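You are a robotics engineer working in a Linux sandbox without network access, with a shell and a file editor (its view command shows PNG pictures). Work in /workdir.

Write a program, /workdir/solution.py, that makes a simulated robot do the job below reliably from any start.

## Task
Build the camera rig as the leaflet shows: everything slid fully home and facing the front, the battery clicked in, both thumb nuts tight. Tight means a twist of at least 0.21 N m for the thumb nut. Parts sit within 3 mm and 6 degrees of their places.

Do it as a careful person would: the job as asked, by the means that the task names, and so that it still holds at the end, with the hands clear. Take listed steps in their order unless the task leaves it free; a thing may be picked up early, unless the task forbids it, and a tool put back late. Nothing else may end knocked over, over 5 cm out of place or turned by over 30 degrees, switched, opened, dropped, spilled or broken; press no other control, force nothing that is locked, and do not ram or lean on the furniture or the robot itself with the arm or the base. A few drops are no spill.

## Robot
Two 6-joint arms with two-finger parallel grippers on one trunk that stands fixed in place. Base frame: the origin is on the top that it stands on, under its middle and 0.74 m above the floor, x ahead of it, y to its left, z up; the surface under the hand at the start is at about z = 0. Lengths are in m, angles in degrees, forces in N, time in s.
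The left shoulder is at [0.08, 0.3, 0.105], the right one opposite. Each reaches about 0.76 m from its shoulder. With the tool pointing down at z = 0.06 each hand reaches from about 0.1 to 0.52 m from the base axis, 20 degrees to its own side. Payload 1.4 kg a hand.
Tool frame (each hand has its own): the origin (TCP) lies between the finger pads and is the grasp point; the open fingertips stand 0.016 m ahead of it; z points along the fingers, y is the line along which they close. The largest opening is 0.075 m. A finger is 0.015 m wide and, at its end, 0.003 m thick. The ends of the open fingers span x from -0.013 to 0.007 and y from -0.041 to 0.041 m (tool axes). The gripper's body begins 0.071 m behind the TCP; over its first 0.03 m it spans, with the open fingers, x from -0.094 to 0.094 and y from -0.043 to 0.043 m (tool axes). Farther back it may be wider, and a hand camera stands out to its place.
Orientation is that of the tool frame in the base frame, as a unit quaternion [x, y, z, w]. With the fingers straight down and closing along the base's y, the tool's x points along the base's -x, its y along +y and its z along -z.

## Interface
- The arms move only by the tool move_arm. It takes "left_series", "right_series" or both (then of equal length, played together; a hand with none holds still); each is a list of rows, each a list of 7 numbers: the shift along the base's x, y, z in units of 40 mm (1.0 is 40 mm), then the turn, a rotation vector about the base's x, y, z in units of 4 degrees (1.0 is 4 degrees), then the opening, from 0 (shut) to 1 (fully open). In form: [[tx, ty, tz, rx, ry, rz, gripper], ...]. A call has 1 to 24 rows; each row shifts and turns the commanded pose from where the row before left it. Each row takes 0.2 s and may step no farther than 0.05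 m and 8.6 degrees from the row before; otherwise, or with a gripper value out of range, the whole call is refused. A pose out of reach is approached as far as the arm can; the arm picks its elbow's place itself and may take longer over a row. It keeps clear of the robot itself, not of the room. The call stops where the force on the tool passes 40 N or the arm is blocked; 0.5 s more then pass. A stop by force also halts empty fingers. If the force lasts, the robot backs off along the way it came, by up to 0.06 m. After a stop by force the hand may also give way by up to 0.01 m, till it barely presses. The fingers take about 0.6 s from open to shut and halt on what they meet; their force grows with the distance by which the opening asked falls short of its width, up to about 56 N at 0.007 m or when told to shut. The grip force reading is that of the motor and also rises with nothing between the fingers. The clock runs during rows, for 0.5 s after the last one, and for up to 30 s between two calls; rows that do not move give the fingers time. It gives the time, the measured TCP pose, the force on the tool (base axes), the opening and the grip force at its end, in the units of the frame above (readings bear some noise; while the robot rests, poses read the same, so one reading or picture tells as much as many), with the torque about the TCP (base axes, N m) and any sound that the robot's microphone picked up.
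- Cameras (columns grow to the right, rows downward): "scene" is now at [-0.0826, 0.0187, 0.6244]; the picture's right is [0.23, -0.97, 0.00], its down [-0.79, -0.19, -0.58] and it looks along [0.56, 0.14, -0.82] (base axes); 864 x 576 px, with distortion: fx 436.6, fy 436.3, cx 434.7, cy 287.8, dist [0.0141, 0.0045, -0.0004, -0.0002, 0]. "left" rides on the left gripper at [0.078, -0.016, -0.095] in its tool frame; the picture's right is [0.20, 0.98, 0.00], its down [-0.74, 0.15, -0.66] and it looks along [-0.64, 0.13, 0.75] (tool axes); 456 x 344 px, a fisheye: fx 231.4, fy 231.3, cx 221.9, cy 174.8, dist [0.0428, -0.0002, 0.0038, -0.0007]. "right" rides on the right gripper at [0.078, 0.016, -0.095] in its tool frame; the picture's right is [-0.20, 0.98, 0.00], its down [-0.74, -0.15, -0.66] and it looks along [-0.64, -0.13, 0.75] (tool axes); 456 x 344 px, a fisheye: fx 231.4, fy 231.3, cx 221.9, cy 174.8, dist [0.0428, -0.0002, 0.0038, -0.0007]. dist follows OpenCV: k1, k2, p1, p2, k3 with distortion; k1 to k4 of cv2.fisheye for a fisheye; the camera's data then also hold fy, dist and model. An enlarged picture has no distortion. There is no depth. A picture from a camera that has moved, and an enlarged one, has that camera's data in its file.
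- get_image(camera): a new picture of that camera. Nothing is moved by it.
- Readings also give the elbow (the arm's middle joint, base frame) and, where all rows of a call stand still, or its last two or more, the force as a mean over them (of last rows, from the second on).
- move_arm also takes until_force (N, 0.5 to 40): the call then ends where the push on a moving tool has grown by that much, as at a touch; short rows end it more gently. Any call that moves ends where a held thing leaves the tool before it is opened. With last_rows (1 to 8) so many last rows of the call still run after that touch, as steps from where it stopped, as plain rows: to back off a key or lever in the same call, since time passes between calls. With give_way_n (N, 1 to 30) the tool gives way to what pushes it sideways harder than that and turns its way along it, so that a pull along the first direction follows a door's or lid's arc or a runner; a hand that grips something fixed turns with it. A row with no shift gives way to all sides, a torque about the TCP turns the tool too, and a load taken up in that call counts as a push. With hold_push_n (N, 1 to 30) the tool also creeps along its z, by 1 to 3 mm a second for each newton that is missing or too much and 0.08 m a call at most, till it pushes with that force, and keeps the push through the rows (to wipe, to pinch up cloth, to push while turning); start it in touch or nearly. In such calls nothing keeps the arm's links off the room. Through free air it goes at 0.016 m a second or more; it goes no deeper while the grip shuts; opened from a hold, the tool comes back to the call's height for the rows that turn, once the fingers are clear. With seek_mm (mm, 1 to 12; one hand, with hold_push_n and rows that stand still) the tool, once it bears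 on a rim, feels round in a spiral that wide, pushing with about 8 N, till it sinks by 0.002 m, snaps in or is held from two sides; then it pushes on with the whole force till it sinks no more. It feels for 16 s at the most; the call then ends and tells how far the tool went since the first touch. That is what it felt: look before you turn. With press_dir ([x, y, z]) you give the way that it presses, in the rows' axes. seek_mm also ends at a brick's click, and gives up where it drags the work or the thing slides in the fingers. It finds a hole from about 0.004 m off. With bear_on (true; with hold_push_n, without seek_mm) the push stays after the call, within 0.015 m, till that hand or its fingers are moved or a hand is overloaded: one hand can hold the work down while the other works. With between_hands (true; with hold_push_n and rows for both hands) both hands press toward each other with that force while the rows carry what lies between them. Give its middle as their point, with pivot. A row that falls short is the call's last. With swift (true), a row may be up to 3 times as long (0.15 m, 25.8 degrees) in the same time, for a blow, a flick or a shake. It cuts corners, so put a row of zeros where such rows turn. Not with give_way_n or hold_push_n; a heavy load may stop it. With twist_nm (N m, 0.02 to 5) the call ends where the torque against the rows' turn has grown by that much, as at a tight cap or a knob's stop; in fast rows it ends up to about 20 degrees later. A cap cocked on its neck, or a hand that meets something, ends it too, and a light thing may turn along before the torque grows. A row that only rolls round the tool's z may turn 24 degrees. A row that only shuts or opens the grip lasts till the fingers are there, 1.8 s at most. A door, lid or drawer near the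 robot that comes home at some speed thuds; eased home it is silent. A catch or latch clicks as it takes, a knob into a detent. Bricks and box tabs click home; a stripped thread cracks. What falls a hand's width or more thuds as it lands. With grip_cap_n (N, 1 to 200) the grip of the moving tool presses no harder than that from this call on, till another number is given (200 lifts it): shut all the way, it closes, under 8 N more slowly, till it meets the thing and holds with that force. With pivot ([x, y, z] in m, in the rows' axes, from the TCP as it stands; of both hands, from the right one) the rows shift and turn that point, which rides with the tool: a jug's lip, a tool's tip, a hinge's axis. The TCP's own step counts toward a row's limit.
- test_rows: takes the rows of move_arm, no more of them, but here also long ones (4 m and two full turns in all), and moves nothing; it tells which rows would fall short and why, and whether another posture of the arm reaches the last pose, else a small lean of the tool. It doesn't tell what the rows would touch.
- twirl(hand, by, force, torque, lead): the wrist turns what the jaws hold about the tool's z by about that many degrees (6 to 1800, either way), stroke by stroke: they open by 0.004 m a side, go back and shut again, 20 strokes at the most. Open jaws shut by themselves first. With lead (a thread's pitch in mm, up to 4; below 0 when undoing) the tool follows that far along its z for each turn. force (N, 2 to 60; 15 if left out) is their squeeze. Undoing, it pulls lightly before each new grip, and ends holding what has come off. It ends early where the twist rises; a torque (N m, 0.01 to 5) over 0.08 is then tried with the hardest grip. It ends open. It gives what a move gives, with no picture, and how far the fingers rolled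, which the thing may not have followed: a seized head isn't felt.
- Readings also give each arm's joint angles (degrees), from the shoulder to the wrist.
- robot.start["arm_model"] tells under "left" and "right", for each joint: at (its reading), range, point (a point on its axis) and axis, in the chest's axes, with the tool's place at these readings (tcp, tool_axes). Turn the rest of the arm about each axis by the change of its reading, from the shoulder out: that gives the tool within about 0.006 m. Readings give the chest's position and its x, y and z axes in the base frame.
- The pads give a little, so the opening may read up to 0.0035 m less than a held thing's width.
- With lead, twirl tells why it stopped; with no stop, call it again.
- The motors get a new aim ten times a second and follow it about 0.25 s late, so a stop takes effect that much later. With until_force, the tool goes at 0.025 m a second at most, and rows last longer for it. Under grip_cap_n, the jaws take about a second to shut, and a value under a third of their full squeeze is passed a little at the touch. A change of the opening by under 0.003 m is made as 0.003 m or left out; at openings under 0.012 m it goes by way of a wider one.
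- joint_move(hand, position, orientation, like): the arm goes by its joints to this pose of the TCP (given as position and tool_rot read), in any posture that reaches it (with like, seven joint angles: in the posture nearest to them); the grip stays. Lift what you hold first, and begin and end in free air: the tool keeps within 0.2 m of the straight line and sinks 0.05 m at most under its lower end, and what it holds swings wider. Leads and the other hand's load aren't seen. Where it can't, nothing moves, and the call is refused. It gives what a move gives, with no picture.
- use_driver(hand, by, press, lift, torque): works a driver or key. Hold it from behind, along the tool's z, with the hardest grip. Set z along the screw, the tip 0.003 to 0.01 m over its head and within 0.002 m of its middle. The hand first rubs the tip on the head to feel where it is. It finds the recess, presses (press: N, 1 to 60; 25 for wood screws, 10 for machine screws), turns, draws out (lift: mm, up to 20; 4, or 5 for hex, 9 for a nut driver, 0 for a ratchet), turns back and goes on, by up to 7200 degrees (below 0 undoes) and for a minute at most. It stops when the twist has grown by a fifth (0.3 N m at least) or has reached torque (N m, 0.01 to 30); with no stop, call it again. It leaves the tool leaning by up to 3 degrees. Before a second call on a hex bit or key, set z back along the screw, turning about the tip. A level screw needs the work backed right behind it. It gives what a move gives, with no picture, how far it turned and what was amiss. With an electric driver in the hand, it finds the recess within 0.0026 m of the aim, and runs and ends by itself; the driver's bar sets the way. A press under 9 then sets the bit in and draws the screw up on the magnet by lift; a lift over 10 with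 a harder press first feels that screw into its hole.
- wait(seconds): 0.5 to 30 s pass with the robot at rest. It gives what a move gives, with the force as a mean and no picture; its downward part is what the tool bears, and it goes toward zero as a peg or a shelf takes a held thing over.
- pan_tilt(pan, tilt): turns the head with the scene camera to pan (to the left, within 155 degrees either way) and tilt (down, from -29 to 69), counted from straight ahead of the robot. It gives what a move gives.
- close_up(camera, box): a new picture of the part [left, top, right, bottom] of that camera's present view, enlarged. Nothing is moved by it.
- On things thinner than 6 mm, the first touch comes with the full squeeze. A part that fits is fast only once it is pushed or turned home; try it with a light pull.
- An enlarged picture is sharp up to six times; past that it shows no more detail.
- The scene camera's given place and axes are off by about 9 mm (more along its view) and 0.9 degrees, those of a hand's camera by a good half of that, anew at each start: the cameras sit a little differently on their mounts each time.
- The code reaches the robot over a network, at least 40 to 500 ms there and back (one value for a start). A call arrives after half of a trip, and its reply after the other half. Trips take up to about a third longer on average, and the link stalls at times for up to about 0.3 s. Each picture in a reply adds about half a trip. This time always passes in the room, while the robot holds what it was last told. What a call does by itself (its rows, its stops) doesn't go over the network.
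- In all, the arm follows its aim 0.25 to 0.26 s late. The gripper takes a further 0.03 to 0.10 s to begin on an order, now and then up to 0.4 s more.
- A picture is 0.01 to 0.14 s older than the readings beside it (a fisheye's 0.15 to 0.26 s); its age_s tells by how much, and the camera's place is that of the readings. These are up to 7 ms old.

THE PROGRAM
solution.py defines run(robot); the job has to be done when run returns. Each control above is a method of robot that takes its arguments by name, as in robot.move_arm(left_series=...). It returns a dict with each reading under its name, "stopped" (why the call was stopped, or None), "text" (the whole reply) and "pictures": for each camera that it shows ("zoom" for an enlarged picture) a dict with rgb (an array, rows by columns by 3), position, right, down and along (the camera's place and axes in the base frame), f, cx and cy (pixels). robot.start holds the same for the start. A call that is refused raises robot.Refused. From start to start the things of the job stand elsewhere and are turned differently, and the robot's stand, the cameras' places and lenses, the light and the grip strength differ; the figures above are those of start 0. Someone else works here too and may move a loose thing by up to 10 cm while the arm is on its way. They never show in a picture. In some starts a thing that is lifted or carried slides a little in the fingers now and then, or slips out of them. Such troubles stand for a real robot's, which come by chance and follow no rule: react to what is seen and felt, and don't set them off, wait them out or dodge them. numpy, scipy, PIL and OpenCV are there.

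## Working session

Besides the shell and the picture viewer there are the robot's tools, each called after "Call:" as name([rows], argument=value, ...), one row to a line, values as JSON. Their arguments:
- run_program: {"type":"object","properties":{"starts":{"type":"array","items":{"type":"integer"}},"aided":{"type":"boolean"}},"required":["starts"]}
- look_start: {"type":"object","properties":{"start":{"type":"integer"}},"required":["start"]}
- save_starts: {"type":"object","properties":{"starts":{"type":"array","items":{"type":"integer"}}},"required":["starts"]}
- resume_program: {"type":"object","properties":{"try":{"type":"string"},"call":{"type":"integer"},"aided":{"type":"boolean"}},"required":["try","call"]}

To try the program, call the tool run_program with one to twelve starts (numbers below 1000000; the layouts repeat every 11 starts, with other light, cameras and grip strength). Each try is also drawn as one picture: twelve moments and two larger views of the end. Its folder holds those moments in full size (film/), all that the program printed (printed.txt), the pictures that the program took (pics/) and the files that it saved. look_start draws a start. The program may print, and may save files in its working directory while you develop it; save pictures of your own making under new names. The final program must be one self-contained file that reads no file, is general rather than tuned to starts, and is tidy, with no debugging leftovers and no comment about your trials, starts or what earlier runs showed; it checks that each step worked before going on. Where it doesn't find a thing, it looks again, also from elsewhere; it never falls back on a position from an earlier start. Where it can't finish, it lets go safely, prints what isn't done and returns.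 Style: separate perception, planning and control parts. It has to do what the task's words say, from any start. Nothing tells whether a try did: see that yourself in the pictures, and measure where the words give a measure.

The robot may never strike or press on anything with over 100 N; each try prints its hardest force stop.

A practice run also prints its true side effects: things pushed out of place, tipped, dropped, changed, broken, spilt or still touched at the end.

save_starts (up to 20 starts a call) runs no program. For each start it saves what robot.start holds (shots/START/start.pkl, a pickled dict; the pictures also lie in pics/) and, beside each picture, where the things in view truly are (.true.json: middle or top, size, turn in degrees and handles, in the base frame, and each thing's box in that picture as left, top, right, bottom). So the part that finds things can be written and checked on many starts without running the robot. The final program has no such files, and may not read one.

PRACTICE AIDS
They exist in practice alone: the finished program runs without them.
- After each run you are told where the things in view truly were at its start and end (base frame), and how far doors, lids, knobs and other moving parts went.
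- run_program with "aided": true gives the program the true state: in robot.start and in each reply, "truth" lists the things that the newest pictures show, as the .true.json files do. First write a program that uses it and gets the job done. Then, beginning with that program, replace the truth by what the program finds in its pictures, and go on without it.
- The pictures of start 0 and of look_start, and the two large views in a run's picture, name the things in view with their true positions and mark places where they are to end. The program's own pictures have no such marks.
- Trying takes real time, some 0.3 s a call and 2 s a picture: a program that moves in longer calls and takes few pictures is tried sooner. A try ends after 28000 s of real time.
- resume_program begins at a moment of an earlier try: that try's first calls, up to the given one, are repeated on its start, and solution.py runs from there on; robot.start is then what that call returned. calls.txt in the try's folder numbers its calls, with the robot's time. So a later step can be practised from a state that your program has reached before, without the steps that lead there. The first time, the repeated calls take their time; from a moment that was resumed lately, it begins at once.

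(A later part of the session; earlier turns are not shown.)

```bash
cd /workdir; cat src/f_xfinder.py
```

```text
# =====================================================================================
# Perception: finding the things that are astray
# =====================================================================================

IN_HOLDER = shift(z=5 * MM)


def resting_turns(kind):
    """The turns in which a thing can come to rest on the table, but for those that look the same."""
    model, symmetries = MODELS[kind], symmetries_of(kind)[:, :3, :3]
    middle, planes = model.skin(7 * MM).mean((0, 1)), ConvexHull(model.corners).equations
    heights = -(planes[:, :3] @ middle + planes[:, 3])
    turns = []
    for i in np.argsort(heights):
        R = Rotation.align_vectors([-Z], [planes[i, :3]])[0].as_matrix()
        footprint = middle + heights[i] * (0.12 * np.array([X, Y, -X, -Y]) - Z) @ R
        stable = (footprint @ planes[:, :3].T + planes[:, 3]).max() < 0.5 * MM and not (kind == "grip" and R[2, 2] < -0.5)
        if stable and all((symmetries @ other[2] @ R[2]).max() < math.cos(20 * DEG) for other in turns):
            turns.append(R)
    return turns


def symmetries_of(kind):
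    if kind in HANDLINGS:
        return HANDLINGS[kind].symmetries
    return spins(Z, (0, 0, 0), 2 if kind.endswith("holder") else 1)


@functools.cache
def pivot_of(kind):
    """The point about which a thing, turned front to back, comes nearest to its own shape."""
    model = MODELS[kind]
    skin = model.skin(7 * MM).reshape(-1, 3)
    return min(model.centre + np.outer(np.arange(-15, 16) * MM, Y),
               key=lambda point: np.minimum(np.abs(model.distance((skin - point) * [-1, -1, 1] + point)), 4 * MM).sum())


def alike(kind, A, B, angle):
    """Whether two poses show a thing in about the same place and way."""
    model = MODELS[kind]
    cosine = (np.trace(A[:3, :3].T @ B[:3, :3] @ symmetries_of(kind)[:, :3, :3], axis1=1, axis2=2).max() - 1) / 2
    return cosine > math.cos(angle) and np.linalg.norm(apply(A, model.centre) - apply(B, model.centre)) < angle * model.radius


def suppose(frame, model, parent, local, shift_mm, yaw_deg, firm):
    """Puts a frame at a pose that is doubtful along the table; a firm one is sure in its height and tilt."""
    tilt = 0.1 if firm else 3.0
    frame.place(parent, local, np.zeros(6))
    frame.loosen(spread_of([shift_mm, shift_mm, 0.15 if firm else 1.5], [tilt, tilt, yaw_deg]),
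                 pose(model.centre, frame.pose()[:3, :3].T))


class Trial(NamedTuple):
    """A guess that has been fitted to a picture."""
    body: Body
    guess: Guess
    sighting: Sighting
    evidence: float


class Finder:
    """Guesses from full pictures where things are, and tries the guesses on enlarged ones."""

    PROMISING, CONVINCING, FITTING, SURE = 0.2, 0.2, 0.75, 8.0
    FIELD = np.array([(x, y, 0.02) for x in np.arange(-0.04, 0.85, 0.04) for y in np.arange(-0.84, 0.85, 0.04)])

    def __init__(self, world):
        self.world, self.patterns = world, {}
        self.probe = Frame(world.belief, None, np.eye(4), np.zeros(6))
        self.unseen = np.ones(len(self.FIELD))

    def within_reach(self, points, slack):
        bases = np.array([arm.kinematics.base for arm in self.world.arms])
        away = np.linalg.norm((points[:, None] - bases)[..., :2], axis=2).min(1)
        return (away < 0.8 + slack) & (away > 0.11 - slack) & (points[:, 0] > -0.1)

    def shape_of(self, body):
        """The name of the model by which a thing is searched."""
        filter_ = self.world.the("filter")
        return "filled_holder" if body.kind == "holder" and filter_.astray and not filter_.tumbled else body.kind

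    def patterns_of(self, body):
        shape = self.shape_of(body)
        if (shape, body.tumbled) not in self.patterns:
            if shape not in HANDLINGS:
                poses = [np.eye(4)]
            else:
                poses = [rest(shape, R) for R in (resting_turns(shape) if body.tumbled else HANDLINGS[shape].rests)]
            repeats = [np.isclose(symmetries_of(shape)[:, :3, :3] @ T[2, :3] @ T[2, :3], 1, atol=0.01).sum() for T in poses]
            self.patterns[shape, body.tumbled] = [Pattern(MODELS[shape], T, 360 // count if count < 3 else 1)
                                                  for T, count in zip(poses, repeats)]
        return self.patterns[shape, body.tumbled]

    def guesses(self, body, view, camera_pose, allowed):
        found = [guess for pattern in self.patterns_of(body) for guess in pattern.search(view, camera_pose, allowed)]
        return sorted(found, key=lambda guess: -guess.score)

    def plausible(self, body, T, camera, eye):
        """Whether a thing could stand at a pose, and would show from an eye."""
        world, model = self.world, MODELS[self.shape_of(body)]
        points = apply(T, model.skin(14 * MM)[:, ::2].reshape(-1, 3))
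        if body.kind == "easel":
            stand = apply(inv(T), world.the("stand").centre())
            return T[:3, 1] @ T[:3, 3] > 0 and -0.5 < stand[1] < -0.12 and abs(stand[0]) < 0.3
        centre = apply(T, model.centre)
        if any(kind == body.kind and np.linalg.norm(place - centre) < 0.02 for kind, place in world.mistakes):
            return False
        if not self.within_reach(centre[None], 0.01)[0]:
            return False
        for other in world.known():
            if (other.model.distance(apply(inv(other.pose()), points)) < 0).mean() > 0.12:
                return False
        return T[:, 3] @ world.wall > 0.07 and unhidden(world.screens(camera), eye, points).mean() > 0.5

    def try_pose(self, view, camera, model, parent, T, firm):
        suppose(self.probe, model, parent, T, 2.5, 6 if parent is None else 2, firm)
        return Sighting(self.world, view, camera, self.probe, [(model, np.eye(4))])

    def trials(self, body, view, camera, centre):
        """The fits of the likeliest poses of a thing round a point, and of the best one turned about."""
        shape = self.shape_of(body)
        model, chosen, trials = MODELS[shape], [], []

        def near(points, slack):
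            return np.linalg.norm((points - centre)[:, :2], axis=1) < 0.02 + 0.2 * model.radius + slack

        def attempt(guess):
            if self.plausible(body, guess.pose, camera, camera.pose()[:3, 3]):
                sighting = self.try_pose(view, camera, model, None, guess.pose, not body.tumbled)
                if sighting.shown:
                    trials.append(Trial(body, guess, sighting, sighting.evidence))

        guesses = self.guesses(body, view, camera.pose(), near)
        for guess in guesses[:200]:
            if (guess.score > 0.6 * guesses[0].score and len(chosen) < 3 + 4 * body.tumbled
                    and not any(alike(shape, guess.pose, other.pose, 25 * DEG) for other in chosen)):
                chosen.append(guess)
                attempt(guess)
        if trials:
            best = max(trials, key=lambda trial: trial.evidence)
            fitted = best.sighting.pose()
            middle = pose(apply(fitted, pivot_of(shape)))
            about = middle @ turn(Z, math.pi) @ inv(middle) @ fitted
            if not alike(shape, about, fitted, 25 * DEG):
                attempt(best.guess._replace(pose=about))
        return trials

    def accept(self, trial, rivals):
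        world, body = self.world, trial.body
        filled = self.shape_of(body) != body.kind
        suppose(body, body.model, None, trial.guess.pose, 40, 20, not body.tumbled)
        trial.sighting.believe(body)
        body.astray, body.joint = False, None
        body.certainty = min([trial.evidence - rival.evidence for rival in rivals] + [2 * self.SURE])
        body.found_from = None if body.kind in ("stand", "easel") else trial.sighting.camera.pose()[:3, 3]
        if filled:
            filter_ = world.the("filter")
            filter_.place(body, IN_HOLDER, spread_of([0.7, 0.4, 0.4], [0.7, 0.3, 0.5]))
            filter_.attach(None)
            filter_.astray, filter_.certainty = False, body.certainty

    def examine(self, camera, bodies, centre, bias=None):
        """Decides by an enlarged picture which of some things stands at a point, and how.

        A bias is a pose and the evidence that there is for it already.
        """
        view = self.world.picture(camera, centre, max(body.model.radius for body in bodies) + 0.025)
        trials = [trial for body in bodies for trial in self.trials(body, view, camera, centre)]
        if bias is not None:
            trials = [trial._replace(evidence=trial.evidence + bias[1] * alike(trial.body.kind, trial.guess.pose, bias[0], 45 * DEG))
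                      for trial in trials]
        best = max(trials, key=lambda trial: trial.evidence, default=None)
        if best is None or best.guess.score < self.CONVINCING or best.sighting.score < self.FITTING:
            return False
        self.accept(best, [trial for trial in trials if trial.body is not best.body
                           or not alike(best.body.kind, trial.guess.pose, best.guess.pose, 45 * DEG)])
        return True

    def reconsider(self, camera, body):
        """Weighs once more which way a thing faces."""
        body.astray, found_from = True, body.found_from
        self.examine(camera, [body], body.centre(), (body.pose(), body.certainty))
        body.astray, body.found_from = False, found_from

    def recall(self, camera, body):
        """Looks for a missed thing where it was, farther home on its host, and for the filter in its holder."""
        places = [(body.parent, body.local)]
        if body.joint is not None:
            places += [(body.parent, body.joint.at(short * MM)) for short in {0, body.joint.last_stretch}]
        if body.kind == "filter" and not self.world.the("holder").astray:
            places.append((self.world.the("holder"), IN_HOLDER))
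        best = None
        for parent, local in places:
            centre = apply(local if parent is None else parent.pose() @ local, body.model.centre)
            if camera is self.world.scene or camera.sees(centre, 30):
                view = self.world.picture(camera, centre, body.model.radius + 0.025)
                sighting = self.try_pose(view, camera, body.model, parent, local, not body.tumbled)
                if sighting.shown and sighting.score > 0.85 and (best is None or sighting.evidence > best[0].evidence):
                    best = sighting, parent, local
        if best is not None:
            suppose(body, body.model, *best[1:], 5, 5, not body.tumbled)
            best[0].believe(body)
            body.attach(None if body.joint is None else body.parent)
            body.astray = False

    def search(self, camera, shots, bodies):
        """Searches full pictures, each given with its camera's pose, for some missed things."""
        for body in bodies:
            if body.was_seen():
                self.recall(camera, body)
        leads = [(guess, body.kind, T[:3, 3]) for body in {body.kind: body for body in bodies if body.astray}.values()
                 for view, T in shots for guess in self.guesses(body, view, T, self.within_reach)[:100]
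                 if guess.score > self.PROMISING]
        leads.sort(key=lambda lead: (lead[1] != "stand", lead[1] != "easel", -lead[0].score))
        centres = np.array([apply(guess.pose, MODELS[kind].centre) for guess, kind, _ in leads]).reshape(-1, 3)
        open_, failures = np.ones(len(leads), bool), dict.fromkeys(INVENTORY, 0)
        for i, (guess, kind, eye) in enumerate(leads):
            wanted = {body.kind: body for body in bodies if body.astray}
            if not (open_[i] and kind in wanted and failures[kind] < 5):
                continue
            close = np.linalg.norm((centres - centres[i])[:, :2], axis=1) < 0.015 + 0.2 * MODELS[kind].radius
            kinds = {leads[j][1] for j in np.flatnonzero(close & open_) if leads[j][0].score > 0.6 * guess.score}
            open_ &= ~(close & np.array([lead[1] == kind and np.array_equal(lead[2], eye) for lead in leads]))
            if self.plausible(wanted[kind], guess.pose, camera, eye):
                open_ &= ~(close & np.array([lead[1] in kinds for lead in leads]))
                failures[kind] += not self.examine(camera, [wanted[other] for other in sorted(kinds & set(wanted))], centres[i])
        for view, T in shots:
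            local = apply(inv(T), self.FIELD)
            shown = view.shows(view.project(local), 15) & (local[:, 2] > 0.05)
            shown &= np.linalg.norm(local, axis=1) < 2.3 * T[2, 3]
            self.unseen[shown & unhidden(self.world.screens(camera), T[:3, 3], self.FIELD)] *= 0.15

    def check(self, view, camera, bodies):
        """Refines things by a full picture; those that neither it nor an enlarged one shows in their places are missed."""
        world = self.world
        for body in bodies:
            if camera.sees(body.centre(), 20) and not body.astray:
                if body.found_from is not None:
                    self.bear_out(camera, body)
                    continue
                sighting = world.observe(view, camera, body)
                if sighting.shown and not sighting.good and sighting.length > 3 * body.model.radius:
                    sighting = world.look_at(camera, body)
                    if sighting.shown and not sighting.good:
                        world.lose(body)

    def bear_out(self, camera, body):
        """Tries whether a thing that was found from one side shows from another, too."""
        world, centre = self.world, body.centre()
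        if unit(camera.pose()[:3, 3] - centre) @ unit(body.found_from - centre) < math.cos(20 * DEG):
            view = world.picture(camera, centre, body.model.radius + 0.025)
            sighting = world.best_sighting(view, camera, body)
            if sighting.shown and sighting.length > 3 * body.model.radius:
                if sighting.score > 0.72:
                    sighting.believe(body)
                    body.found_from = None
                    world.on_table.append(centre[:2])
                elif sighting.score < 0.6:
                    world.lose(body)

    def prospects(self):
        """How likely each point of the field is to show something that is missed."""
        world, likely = self.world, np.zeros(len(self.FIELD))
        for body in world.missing():
            middle, width = (body.centre(), 0.1) if body.was_seen() else (world.the("stand").centre(), 0.45)
            likely += 1 / (1 + (np.linalg.norm((self.FIELD - middle)[:, :2], axis=1) / width) ** 8)
        for body in world.known():
            likely *= body.model.box_distance(apply(inv(body.pose()), self.FIELD * [1, 1, 0])) > 0.01
        return likely * self.unseen * self.within_reach(self.FIELD, 0) * (self.FIELD @ world.wall[:3] + world.wall[3] > 0.15)
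```

```bash
cd /workdir; sed -n 1,330p src/j_skills.py
```

```text
# =====================================================================================
# Control: taking, passing and putting down
# =====================================================================================

class Handler:
    """Takes things, passes them from hand to hand and puts them down."""

    cradle_depth = 1.9 * MM

    def __init__(self, world, drivers, scout):
        self.world, self.drivers, self.scout = world, drivers, scout

    def opening_for(self, body, hold):
        """The widest useful opening that the things round a grasp allow."""
        world, arm = self.world, hold.arm
        q = arm.posture_for(body.pose() @ hold.tool())[0][None]
        openings = [min(hold.grasp.width() + room * MM, WIDEST) for room in (24, 18, 12)]
        gaps = [Space(arm, world.obstacles(arm, [body]), world.wall, opening).clearance(q, 6 * MM)[0] for opening in openings]
        return next(opening for opening, gap in zip(openings, gaps) if gap > gaps[-1] - MM)

    def reach(self, body, hold, opening, tolerance=1.5 * MM):
        """Brings the open fingers round a thing, steering by the hand's camera."""
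        arm, driver = hold.arm, self.drivers[hold.arm]

        def aim(back):
            return body.pose() @ hold.tool() @ shift(z=-back)

        def miss():
            return pose_gap(arm.tool.pose(), aim(0))[0]

        driver.opening = opening
        driver.travel(driver.first_free([aim(back) for back in (0.05, 0.04, 0.03)]))
        for back in (0.02, 0.0):
            body.loosen(spread_of([0.5, 0.5, 0.1], [0.1, 0.1, 0.5]), body.level_axes())
            if not self.world.look_at(arm.camera, body).good:
                self.world.lose(body)
                raise Trouble(f"the {body.kind} is not where it was")
            driver.glide(aim(back), 6 * MM)
        for _ in range(2):
            if miss() > tolerance:
                driver.glide(aim(0))
        if tolerance + MM < miss() < 0.012:
            driver.home_in(*driver.posture(np.array([aim(0), aim(-MM)])), miss, tolerance, 4)
        if miss() > (3 if hold.grasp.pinch.weak else 7) * MM:
            raise Trouble(f"the fingers do not get to the {body.kind}")

    def seize(self, body, hold, gently=False):
        """Shuts the fingers on a thing, or just so far that they cradle it."""
        if gently:
            self.drivers[hold.arm].close_to(hold.grasp.width() - self.cradle_depth)
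        else:
            self.drivers[hold.arm].shut(HANDLINGS[body.kind].squeeze)
        if not hold.grasp.fills(hold.arm.width):
            raise Trouble(f"the fingers have missed the {body.kind}")

    def change_cradle(self, deeper):
        self.cradle_depth = float(np.clip(self.cradle_depth + deeper, 1.3 * MM, 2.6 * MM))

    def is_held(self, arm):
        """Whether the load is still in the fingers; those that only cradle it are shut to feel that."""
        if self.drivers[arm].opening > 0:
            with contextlib.suppress(Trouble):
                self.drivers[arm].shut(HANDLINGS[arm.load.kind].squeeze)
        return arm.load.grasp.fills(arm.width)

    def take(self, body, hold):
        """The thing now rides in the fingers, which have centred it."""
        arm, grasp = hold.arm, hold.grasp
        body.relabel(hold.symmetry)
        body.attach(arm.tool)
        arm.load, body.grasp, body.pressed_to = body, grasp, arm.width
        body.loosen(spread_of([0.7, 3, 0.7], np.array([3, 2, 3]) * (1 + 3 * grasp.skewed)), grasp.pads())
        body.expect(arm.tool, inv(grasp.tool), spread_of([50, 0.3, 50], np.array([1, 50, 1]) * (1 + 20 * grasp.skewed)), grasp.pads())

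    def check_load(self, arm):
        if not self.world.look_at_load(arm):
            raise Trouble(f"the {arm.load.kind} is not to be seen in the fingers")

    def has_room(self, arm, poses):
        """Whether a hand can bring its load to some poses, as that lies in the fingers now."""
        q, room = arm.posture_for(arm.tool_for(np.array(poses)))
        space = Space(arm, self.world.obstacles(arm), self.world.wall, arm.width)
        return room.min() > -DEG and space.clearance(q).min() > -4 * MM

    def check_room(self, arm, poses):
        if not self.has_room(arm, poses):
            raise Trouble(f"the {arm.load.kind} has moved too far in the fingers")

    def pick(self, body, hold, gently):
        """Lifts a thing off the table, and tells whether it has come along; a cradle that was too loose is tightened."""
        arm, driver = hold.arm, self.drivers.use(hold.arm)
        self.reach(body, hold, self.opening_for(body, hold))
        lying, level, lift = body.pose(), body.centre()[2], lift_of(arm, body.kind, body.pose())
        if hold.grasp.pinch.down is not None:
            driver.glide(shift(z=-2 * MM) @ arm.tool.pose(), MM, free=False)
            driver.press([arm.q], -1.0 * Z, FINGERTIP)
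        self.seize(body, hold, gently)
        self.take(body, hold)
        driver.withdraw(lift)
        if gently and not (self.world.look_at(arm.camera, body).good and body.centre()[2] > level + lift[2] / 2):
            self.change_cradle(0.3 * MM)
            driver.withdraw(-0.7 * lift)
            self.open_hand(arm, None, 0.02)
            body.place(None, lying, spread_of(2, 2))
            self.back_off(arm)
            return False
        self.check_load(arm)
        return True

    def open_hand(self, arm, parent, room=12 * MM):
        """Opens the fingers; the load stays on a parent from now on."""
        body, opening = arm.load, arm.load.grasp.width() + room
        body.attach(parent)
        arm.load = body.grasp = None
        self.drivers[arm].open(opening)

    def back_off(self, arm):
        self.drivers[arm].withdraw(-0.035 * arm.tool.pose()[:3, 2])

    def put(self, arm, goal, height=0.0):
        """Stands the load on the table, or lets it go so high above that."""
        driver, body = self.drivers[arm], arm.load
        low = shift(z=height) @ goal
        above = pose(lift_of(arm, body.kind, low)) @ low
        self.check_room(arm, [above, low])
        driver.travel(driver.posture(arm.tool_for(above)))
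        if not height:
            self.check_load(arm)
            self.world.look_at(self.world.scene, body)
            self.check_room(arm, [above, low])
        if pose_gap(body.pose(), above)[1] > 10 * DEG:
            driver.travel(driver.posture(arm.tool_for(above)))
        driver.glide(arm.tool_for(shift(z=5 * MM) @ low))
        driver.glide(arm.tool_for(shift(z=-2 * MM) @ low), 2.5 * MM, free=False)
        driver.press([arm.q], -1.5 * Z, apply(body.local, body.model.centre))
        driver.relax()
        self.open_hand(arm, None)
        body.loosen(spread_of([2, 2, 2 + height / MM], 3), body.level_axes())
        body.expect(None, goal, spread_of([50, 50, 0.2], [0.2, 0.2, 50]), body.level_axes())
        self.back_off(arm)
        if not self.world.look_at(arm.camera, body).good:
            body.astray = body.tumbled = True
            raise Trouble(f"the {body.kind} does not stand as it was put down")

    def set_down(self, arm):
        """Puts the load on a free spot, or the filter back in its holder; what cannot be stood up is laid down."""
        self.drivers.use(arm)
        heights = (0.0, 6 * MM, 15 * MM) if self.world.look_at_load(arm) else (15 * MM,)
        for height, any_way in itertools.product(heights, (False, True)):
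            goal = plan_set_down(self.world, arm, any_way, height)
            if goal is not None:
                return self.put(arm, goal, height)
        raise Trouble(f"there is no place to put the {arm.load.kind} down")

    def give_up_lost(self, arm):
        """Opens fingers that have lost their load, which may lie in any way below them."""
        body = arm.load
        self.open_hand(arm, None)
        body.local = shift(z=-apply(body.pose(), body.model.corners)[:, 2].min()) @ body.local
        body.astray, body.tumbled, body.joint = True, True, None

    def get_clear(self, arm):
        """Opens an empty hand and draws it back from whatever it is close to."""
        driver = self.drivers[arm]
        if driver.opening == 0:
            driver.relax()
            driver.open(arm.width + 0.016)
        if driver.space().clearance(arm.q[None])[0] < 0.015:
            self.back_off(arm)

    def hand_over(self, giver, goal, taker):
        body, driver = giver.load, self.drivers[giver]
        driver.travel(driver.posture(giver.tool_for(goal)))
        self.check_load(giver)
        self.world.look_at(self.world.scene, body)
        if pose_gap(inv(body.local), body.grasp.tool)[1] > 12 * DEG:
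            raise Trouble(f"the {body.kind} has moved too far in the fingers")
        self.reach(body, taker, min(taker.grasp.width() + PASSING_ROOM, WIDEST), MM)
        self.seize(body, taker, taker.grasp.pinch.soft)
        self.open_hand(giver, None, PASSING_ROOM)
        self.take(body, taker)
        self.back_off(giver)
        driver.park()
        self.check_load(taker.arm)

    def begin(self, leg):
        """Tells whether the thing of a leg has been picked up. A grasp that fails is remembered."""
        tool = leg.body.pose() @ leg.pick.tool()
        try:
            if self.scout.overlook(leg.body, leg.pick):
                return self.pick(leg.body, leg.pick, leg.pick.grasp.pinch.soft and leg.seat_symmetry is not None)
        except Trouble:
            self.world.failed_grasps.append((leg.pick.arm, tool))
            raise
        self.scout.find_missing(4)
        return False

    def fetch(self, body, joint, host):
        """Gets a thing into a hand that can fit it; its axes are then those that it will have in its seat."""
        for _ in range(10):
            if body.astray:
                raise Trouble(f"the {body.kind} is not where it was")
            leg = plan_leg(self.world, body, joint, host)
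            if leg is None:
                body.found_from = self.world.scene.pose()[:3, 3]
                raise Trouble(f"no grasp takes the {body.kind} to its seat")
            if not self.begin(leg):
                continue
            if leg.taker is not None:
                self.hand_over(leg.pick.arm, leg.goal, leg.taker)
            elif leg.goal is not None:
                self.put(leg.pick.arm, leg.goal)
            if leg.seat_symmetry is not None:
                body.relabel(inv(leg.seat_symmetry))
                return (leg.taker or leg.pick).arm
        raise Trouble(f"the {body.kind} does not come into a fitting grasp")


# =====================================================================================
# Control: fitting a thing to its host
# =====================================================================================

class Fitting:
    """One step of the leaflet: a thing is brought to its host and slid straight home."""

    DITHERS = [(0, 0), (0, 0), *[(radius * math.cos(2.4 * i), radius * math.sin(2.4 * i))
                                 for i, radius in enumerate(np.linspace(0.7, 2.0, 12) * MM)]]
    HOVER, AIM, TOUCH, DRAG = 2.5 * MM, 0.45 * MM, 6 * MM, 0.5

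    def __init__(self, handler, joint, body, host):
        self.handler, self.world, self.joint, self.body, self.host = handler, handler.world, joint, body, host
        self.tips, self.travel, self.stop = np.array(joint.tips) * MM, joint.travel * MM, joint.last_stretch * MM
        self.onward = -Z if joint.shoe else joint.way
        self.arm, self.driver, self.hover = None, None, self.HOVER

    def misfit(self):
        """How far the thing is short of its seat, how far beside its way, and by how much it is turned."""
        handling, centre, T = HANDLINGS[self.body.kind], self.body.model.centre, self.body.pose_in(self.host)
        error = inv(self.joint.at(0)) @ T @ self.joint.symmetry_toward(T)
        offset, turned = apply(error, centre) - centre, rotvec(error[:3, :3])
        return (-offset @ self.joint.way, np.linalg.norm(np.cross(offset, self.joint.way)),
                np.linalg.norm(turned - handling.round * (turned @ handling.round)))

    def short(self):
        return self.misfit()[0]

    def engaged(self):
        short, beside, turned = self.misfit()
        return -8 * MM < short < self.travel - 3 * MM and beside < (4.5 if self.joint.shoe else 7) * MM and turned < 12 * DEG

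    def seated(self, tolerance):
        short, beside, turned = self.misfit()
        return -4 * MM < short < tolerance and beside < 3 * MM and turned < 6 * DEG

    def expect_seat(self, shift_mm, turn_deg):
        """Takes in that the thing lies in its seat, as nearly as given."""
        body = self.body
        seat = self.joint.at(0) @ inv(self.joint.symmetry_toward(body.pose_in(self.host)))
        body.expect(self.host, seat, spread_of(shift_mm, turn_deg + 90 * np.abs(HANDLINGS[body.kind].round)), pose(body.model.centre))

    def aim(self, T):
        """The tool's pose that gives the thing a pose on its host."""
        return self.arm.tool_for(self.host.pose() @ T)

    def work_with(self, arm):
        self.arm, self.driver = arm, self.handler.drivers.use(arm)

    def study(self, radius):
        """Looks at the thing's tips and at its host, with the hand's camera and from the head."""
        bodies = self.world.family(self.host) + [self.body]
        for tip in self.tips if np.ptp(self.tips) > 0.1 else [self.tips.mean(0)]:
            for camera in (self.arm.camera, self.world.scene):
                self.world.look(camera, bodies, apply(self.body.pose(), tip), radius)

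    def sight(self, cameras):
        """Looks how the thing sits on its host, and tells whether it has been seen there."""
        body = self.body
        body.loosen(spread_of(0.8 + 1.5 * np.abs(self.joint.way), 1.5), pose(body.model.centre))
        return any([self.world.look(camera, self.world.family(body), body.centre(), body.model.radius + 0.03)[body].good
                    for camera in cameras])

    def inspect(self, arm):
        if not self.sight([arm.camera, self.world.scene]):
            self.body.astray = self.body.tumbled = True
            raise Trouble(f"the {self.joint.name} is not to be seen in its place")

    def has_shifted(self):
        """Whether a thing that had been fitted has left its seat; in doubt, a hand takes a closer look."""
        if not (self.sight([self.world.scene]) and self.seated(2 * MM)):
            self.look_closer()
        return not self.seated(2 * MM)

    def look_closer(self):
        arm = self.handler.scout.look_at(self.body, self.world.arms, 0.25, 0.04, [self.world.scene.pose()[:3, 3]])
        if arm is not None:
            self.inspect(arm)

    def way_in(self):
        return self.host.pose() @ np.array([self.joint.entry(6 * MM), self.joint.at(self.stop)])

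    def approach(self):
        """Brings the thing before its host; anew if it has swung round in the fingers on the way."""
        for _ in range(2):
            local = self.body.local
            self.handler.check_room(self.arm, self.way_in())
            self.driver.travel(self.driver.first_free([self.aim(self.joint.entry(gap)) for gap in (0.022, 0.016, 0.01)]))
            self.handler.check_load(self.arm)
            if pose_gap(local, self.body.local)[1] < 8 * DEG:
                break
        self.world.look(self.arm.camera, self.world.family(self.host) + [self.body])
        self.study(0.06)
        self.handler.check_room(self.arm, self.way_in())
        self.driver.glide(self.aim(self.joint.entry(self.HOVER + 3.5 * MM)), 5 * MM)
        self.study(0.04)

    def push(self, postures, force, down=1.0):
        """Moves on while pushing along the way; a foot is held down in its shoe, and a host is held home in its own."""
        effort = force * self.joint.way - self.joint.shoe * down * Z
        if self.joint.way[2] and self.host.joint is not None and self.host.joint.shoe:
            effort = effort + (0.4 + 0.2 * force) * Y
        self.driver.press(postures, self.host.pose()[:3, :3] @ effort, apply(self.body.local, self.tips.mean(0)))

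    def slide_to(self, short, down=1.0):
        self.push(self.driver.line(self.aim(self.joint.at(short)), 3.5 * MM), self.DRAG + 0.4 * down * self.joint.shoe, down)

    def wiggle(self, force, down=1.0):
        middle = pose(apply(self.body.local, self.tips.mean(0)))
        angle = min(2 * DEG, 1.5 * MM / (np.ptp(self.tips[:, 0]) / 2 + MM))
```

```bash
cd /workdir; sed -n 330,680p src/j_skills.py
```

```text
        angle = min(2 * DEG, 1.5 * MM / (np.ptp(self.tips[:, 0]) / 2 + MM))
        tools = [self.arm.tool.pose() @ middle @ turn(axis, side * angle) @ inv(middle)
                 for axis in self.body.local[:3, :3].T for side in (1, 1, -1, -1, 0)]
        self.push(self.driver.postures_near(tools), force, down)

    def hover_for(self, dither):
        return pose(dither[0] * X + dither[1] * np.cross(self.onward, X) * (not self.joint.shoe)) @ self.joint.entry(self.hover)

    def misses(self, hover):
        return apply(self.body.pose_in(self.host), self.tips) - apply(hover, self.tips)

    def off_line(self, hover):
        return np.linalg.norm(np.cross(self.misses(hover), self.onward), axis=1).max()

    def line_up(self, hover):
        """Brings the tips just before the host, and tells how the posture changes with each metre onward."""
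        goal, inside = self.driver.posture(np.array([self.aim(hover), self.aim(pose(8 * MM * self.onward) @ hover)]))
        self.driver.home_in(goal, inside, lambda: self.off_line(hover), self.AIM)
        return (inside - goal) / (8 * MM)

    def move_in(self, hover, rate):
        """Moves the tips on into the host, or down before a shoe."""
        depth = self.hover + self.TOUCH - self.misses(hover).mean(0) @ self.onward
        self.driver.carry_on(np.outer(np.linspace(0, depth, max(6, int(depth / (1.7 * MM))))[1:], rate))

    def touch_mouth(self, dither):
        hover = self.hover_for(dither)
        self.move_in(hover, self.line_up(hover))

    def is_in(self, depth, look):
        """Whether the thing has gone in so far; a look may show that it is in farther than reckoned."""
        if self.short() > self.travel - depth and look:
            self.study(0.04)
            depth += MM
        return self.short() < self.travel - depth

    def goes_in(self, attempt):
        return self.is_in(3 * MM, attempt % 3 == 0)

    def enter(self):
        """Feels for the mouth; where its rim is met sooner than reckoned, the next try starts that much farther off."""
        for attempt, dither in enumerate(self.DITHERS):
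            self.touch_mouth(dither)
            if self.goes_in(attempt):
                return
            self.hover = self.HOVER + np.clip(self.short() - self.travel, 0, 4 * MM) * (not self.joint.shoe)
            self.draw_out(self.hover + 2.5 * MM)
            if attempt % 3 == 1:
                self.handler.check_load(self.arm)
                self.study(0.04)
        raise Trouble(f"the {self.joint.name} does not go in")

    def draw_out(self, gap):
        """Takes the thing back the way that it came."""
        for T in [self.joint.at(self.travel)] * self.joint.shoe + [self.joint.entry(gap)]:
            self.driver.glide(self.aim(T), 4 * MM, free=False)

    def advance(self):
        """Slides the thing on till it is home; where it sticks, it is rocked and pushed harder."""
        forces = list(self.joint.forces)
        while forces and self.short() > self.stop + MM:
            before = self.short()
            step = min(before - self.stop + 2 * MM, 0.025 if self.joint.way[2] else 0.012)
            self.slide_to(before - step)
            if before - self.short() < 0.35 * step and self.short() > self.stop + MM:
                self.wiggle(forces.pop(0))
        self.push([self.arm.q] * 2, self.joint.forces[0])
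        self.driver.relax()

    def drive_home(self):
        body = self.body
        for _ in range(3):
            self.advance()
            body.loosen(0.2 * np.sqrt(np.diag(body.play())))
            self.expect_seat(200, 2.5)
            self.world.look(self.arm.camera, self.world.family(self.host) + [body], body.centre(), body.model.radius + 0.02)
            if self.short() < self.stop + 2 * MM:
                break
        if self.short() > self.stop + 5 * MM:
            raise Trouble(f"the {self.joint.name} sticks on its way")
        self.release()

    def release(self):
        self.handler.open_hand(self.arm, self.host)
        self.body.joint = self.joint
        self.expect_seat(200, 2.5)
        self.handler.back_off(self.arm)
        self.inspect(self.arm)

    def regrasp(self):
        hold = plan_regrasp(self.world, self.body, self.joint, self.host)
        if hold is None:
            raise Trouble(f"no grasp reaches the {self.joint.name} where it sits")
        self.body.relabel(self.joint.symmetry_toward(self.body.pose_in(self.host)))
        self.work_with(hold.arm)
        self.handler.reach(self.body, hold, self.handler.opening_for(self.body, hold))
        self.handler.seize(self.body, hold)
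        self.handler.take(self.body, hold)
        self.body.relabel(inv(hold.symmetry))

    def mend(self):
        """Takes hold of a thing that is on its host, and drives it home."""
        self.regrasp()
        self.drive_home()

    def finish(self, tolerance):
        """Does what is to do once the thing has been slid on, and tells within what it should then be of its seat."""
        if self.seated(tolerance):
            return tolerance
        self.mend()
        return 3 * MM

    def break_off(self):
        """Leaves the thing on its host if it is well in, or else takes it back out."""
        short, beside, _ = self.misfit()
        held = self.handler.is_held(self.arm)
        if held:
            self.driver.relax()
        if self.engaged() and (short < 0.6 * self.travel or not held):
            self.release()
        elif short < self.travel + 0.01 and beside < 0.015 and held:
            self.draw_out(0.015)

    def may_keep_hold(self):
        """Whether the next attempt goes on with the same grasp. The filter would not stand if it were put down."""
        patience = 4 if self.body.kind == "filter" else 2
        return self.body.setbacks % patience > 0 and self.handler.has_room(self.arm, self.way_in())

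    def run(self, tolerance):
        """Does what is still to do of the step."""
        holder = next((arm for arm in self.world.arms if arm.load is self.body), None)
        if holder is not None or not self.engaged():
            self.work_with(holder or self.handler.fetch(self.body, self.joint, self.host))
            self.approach()
            self.enter()
            self.drive_home()
        if not (self.engaged() and self.seated(self.finish(tolerance))):
            self.look_closer()
            raise Trouble(f"the {self.joint.name} does not sit as it should")
        self.expect_seat(0.7, 1.5)


class Shoeing(Fitting):
    """A foot is set down before its shoe and slid in."""

    DITHERS, AIM, TOUCH = Fitting.DITHERS[:7], MM, 2 * MM

    def goes_in(self, attempt):
        down = min(1.5 + attempt, 6)
        self.slide_to(self.travel - 0.011, down)
        if self.short() > self.travel - 7 * MM:
            self.wiggle(self.joint.forces[0], down)
        return self.is_in(6 * MM, attempt % 3 == 0)


class Latching(Fitting):
    """The thing slides in as far as its latch and is then pressed home."""

    FORCES = (32, 38, 44, 52)

    def click(self):
        """Presses the thing into its latch with the shut fingers."""
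        def top():
            return apply(self.body.pose(), self.body.model.high * Z)

        def aim(height):
            return pose(top() + height * Z, rotation) @ pose(-FINGERTIP)

        plan = plan_press(self.world, self.body, top(), self.host.pose()[:3, :3] @ Y)
        if plan is None:
            raise Trouble(f"no finger reaches the {self.joint.name}")
        arm, rotation, way = plan
        self.work_with(arm)
        driver = self.driver
        driver.travel(driver.first_free([aim(0.02), aim(0.012)]))
        self.world.look(arm.camera, self.world.family(self.body), self.body.centre(), 0.05)
        if self.short() < 1.5 * MM:
            return
        driver.shut(20)
        driver.heard = ""
        for force in self.FORCES:
            driver.glide(aim(4 * MM), 5 * MM, force == self.FORCES[0])
            driver.glide(aim(-MM), 2 * MM, free=False)
            driver.bear_down(force * way, FINGERTIP)
            if "snap" in driver.heard or "click" in driver.heard:
                break
        driver.withdraw(0.03 * Z)
        driver.open(WIDEST)
        self.body.nudge(np.concatenate([-self.short() * Z / 2, np.zeros(3)]))
        self.body.loosen(spread_of([0, 0, 5], 0))
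        self.inspect(arm)

    def finish(self, tolerance):
        if self.short() > self.stop + 4 * MM:
            self.mend()
        if self.short() > tolerance:
            self.click()
        return tolerance


class Screwing(Fitting):
    """A nut is set on its rod and turned down."""

    PITCH, TIGHT = 1.25 * MM, 0.25

    def twist(self, axis):
        """The torque about an upright axis that the tool reads."""
        return (self.driver.moment + np.cross(self.arm.tool.pose()[:3, 3] - axis[:3, 3], self.driver.force))[2]

    def tighten(self):
        """Turns the nut down stroke by stroke, till two strokes running meet the torque."""
        def axis():
            return self.host.pose() @ self.joint.at(max(0.0, self.short()))

        def arc():
            return self.driver.posture(np.array([axis() @ turn(Z, angle) @ grasp.tool for angle in angles]))

        def stroke(down):
            postures = arc()
            self.driver.press([*postures[1:], postures[-1]], -down * Z, grasp.pinch.contact())
            return self.twist(axis())

        body, plan = self.body, plan_stroke(self.world, self.body, axis())
        if plan is None:
            raise Trouble(f"no hand can turn the {self.joint.name}")
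        arm, grasp, angles = plan
        self.work_with(arm)
        middle = len(angles) // 2
        hold = Hold(arm, grasp, inv(body.pose()) @ axis() @ turn(Z, angles[middle]))
        self.handler.reach(body, hold, STROKE_OPENING)
        self.driver.follow(arc()[middle::-1])
        idle, sinking, met = stroke(0.0), self.PITCH * np.ptp(angles) / (2 * math.pi), 0
        for count in range(int(2 * self.stop / sinking) + 4):
            self.driver.follow(arc()[-2::-1])
            if count % 3 == 0:
                body.loosen(spread_of([0.2, 0.2, 0.6], 0.3))
                self.world.look(arm.camera, [self.host, self.world.the("bar"), body], body.centre(), 0.04)
            self.handler.seize(body, hold)
            met = met + 1 if stroke(1.0) - idle > self.TIGHT else 0
            self.driver.relax()
            self.driver.open(STROKE_OPENING)
            body.nudge(np.concatenate([-np.clip(self.short(), 0, sinking) * Z, np.zeros(3)]))
            if met == 2:
                break
        self.driver.follow(arc()[:middle - 1:-1], free=False)
        self.handler.back_off(arm)
        self.inspect(arm)
        if met < 2:
            raise Trouble(f"the {self.joint.name} does not get tight")

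    def finish(self, tolerance):
        if self.short() > self.stop + 4 * MM:
            self.mend()
        self.tighten()
        return 3 * MM


class Sleeving(Fitting):
    """Foam is slipped over its host. A firm grip flattens its mouth, so it is only cradled till the host is inside."""

    HOVER, TOUCH, DRAG = 3.5 * MM, 12 * MM, 2.0

    def may_keep_hold(self):
        return False

    def enter(self):
        hover = self.hover_for(self.DITHERS[self.body.setbacks % 7])
        for _ in range(4):
            rate = self.line_up(hover)
            self.study(0.04)
            if self.off_line(hover) < 0.7 * MM:
                break
        try:
            self.move_in(hover, rate)
        except Trouble:
            if self.short() > self.travel + 2 * MM:
                raise
            self.push(self.driver.line(self.aim(self.joint.at(self.travel - self.TOUCH)), 2 * MM), 0.5)
        self.driver.shut(HANDLINGS[self.body.kind].squeeze)
        self.driver.relax()
        stays_round = self.arm.width > self.body.grasp.width() - 3.5 * MM
        if not (stays_round and self.sight([self.arm.camera, self.world.scene]) and self.short() < self.travel - 3 * MM):
            self.draw_out(0.015)
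            self.handler.change_cradle(-0.2 * MM)
            raise Trouble(f"the {self.joint.name} does not go on")

    def sight(self, cameras):
        """Tries the foam at places all along its host, since its outline tells little of how far on it is."""
        def put(short):
            body.place(self.host, self.joint.at(short), spread_of(0.8 + 2.2 * np.abs(self.joint.way), 2))

        def evidence(short):
            put(short)
            return sum(Sighting(world, view, camera, body, body.pieces()).evidence for camera, view in views)

        world, body, parent, local = self.world, self.body, self.body.parent, self.body.local
        middle = apply(self.host.pose() @ self.joint.at(self.travel / 3), body.model.centre)
        views = [(camera, world.picture(camera, middle, body.model.radius + 0.035)) for camera in cameras]
        for (camera, view), host in itertools.product(views, world.family(self.host)):
            world.observe(view, camera, host)
        put(max(np.arange(0, self.travel, 6 * MM), key=evidence))
        if not any([world.observe(view, camera, body).good for camera, view in views]):
            body.place(parent, local, spread_of(3, 3))
            return False
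        body.attach(parent)
        return True

    def askew(self):
        """How far the foam lies beside its place on the rig, as its host has play in its shoe."""
        centre = self.body.model.centre
        return np.linalg.norm(np.cross(apply(inv(self.square_seat()) @ self.body.pose(), centre) - centre, self.joint.way))

    def square_seat(self):
        return self.host.parent.pose() @ self.host.joint.at(0) @ self.joint.at(0)

    def seated(self, tolerance):
        return super().seated(tolerance) and self.askew() < tolerance + 0.5 * MM

    def advance(self):
        """Slides the foam on till the hand is at its place or is held up."""
        for _ in range(6):
            before = self.short()
            self.slide_to(max(before - 7 * MM, -MM))
            if self.short() < 0 or before - self.short() < 2 * MM:
                break
        self.driver.relax()

    def drive_home(self):
        self.world.look(self.arm.camera, self.world.family(self.host), self.host.centre(), 0.06)
        for _ in range(2):
            self.advance()
            if self.sight([self.arm.camera, self.world.scene]) and self.short() < 0.6 * self.travel:
                return self.release()
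            self.wiggle(self.joint.forces[0])
        raise Trouble(f"the {self.joint.name} sticks on its way")

    def mend(self):
        """Takes a firm hold, which the host inside now allows, slides the foam home and turns both to the front."""
        self.regrasp()
        self.advance()
        seat = self.square_seat()
        goal, onward = self.driver.posture(self.arm.tool_for(np.array([seat @ pose(k * MM * self.joint.way) for k in (0, 1)])))
        self.driver.home_in(goal, onward, self.askew, 0.8 * MM, 3)
        self.driver.carry_on(np.outer([1, 2, 3], onward - goal))
        self.driver.relax()
        self.release()


FITTINGS = dict(camera=Shoeing, light=Shoeing, microphone=Shoeing, battery=Latching, nut=Screwing, windshield=Sleeving)
```

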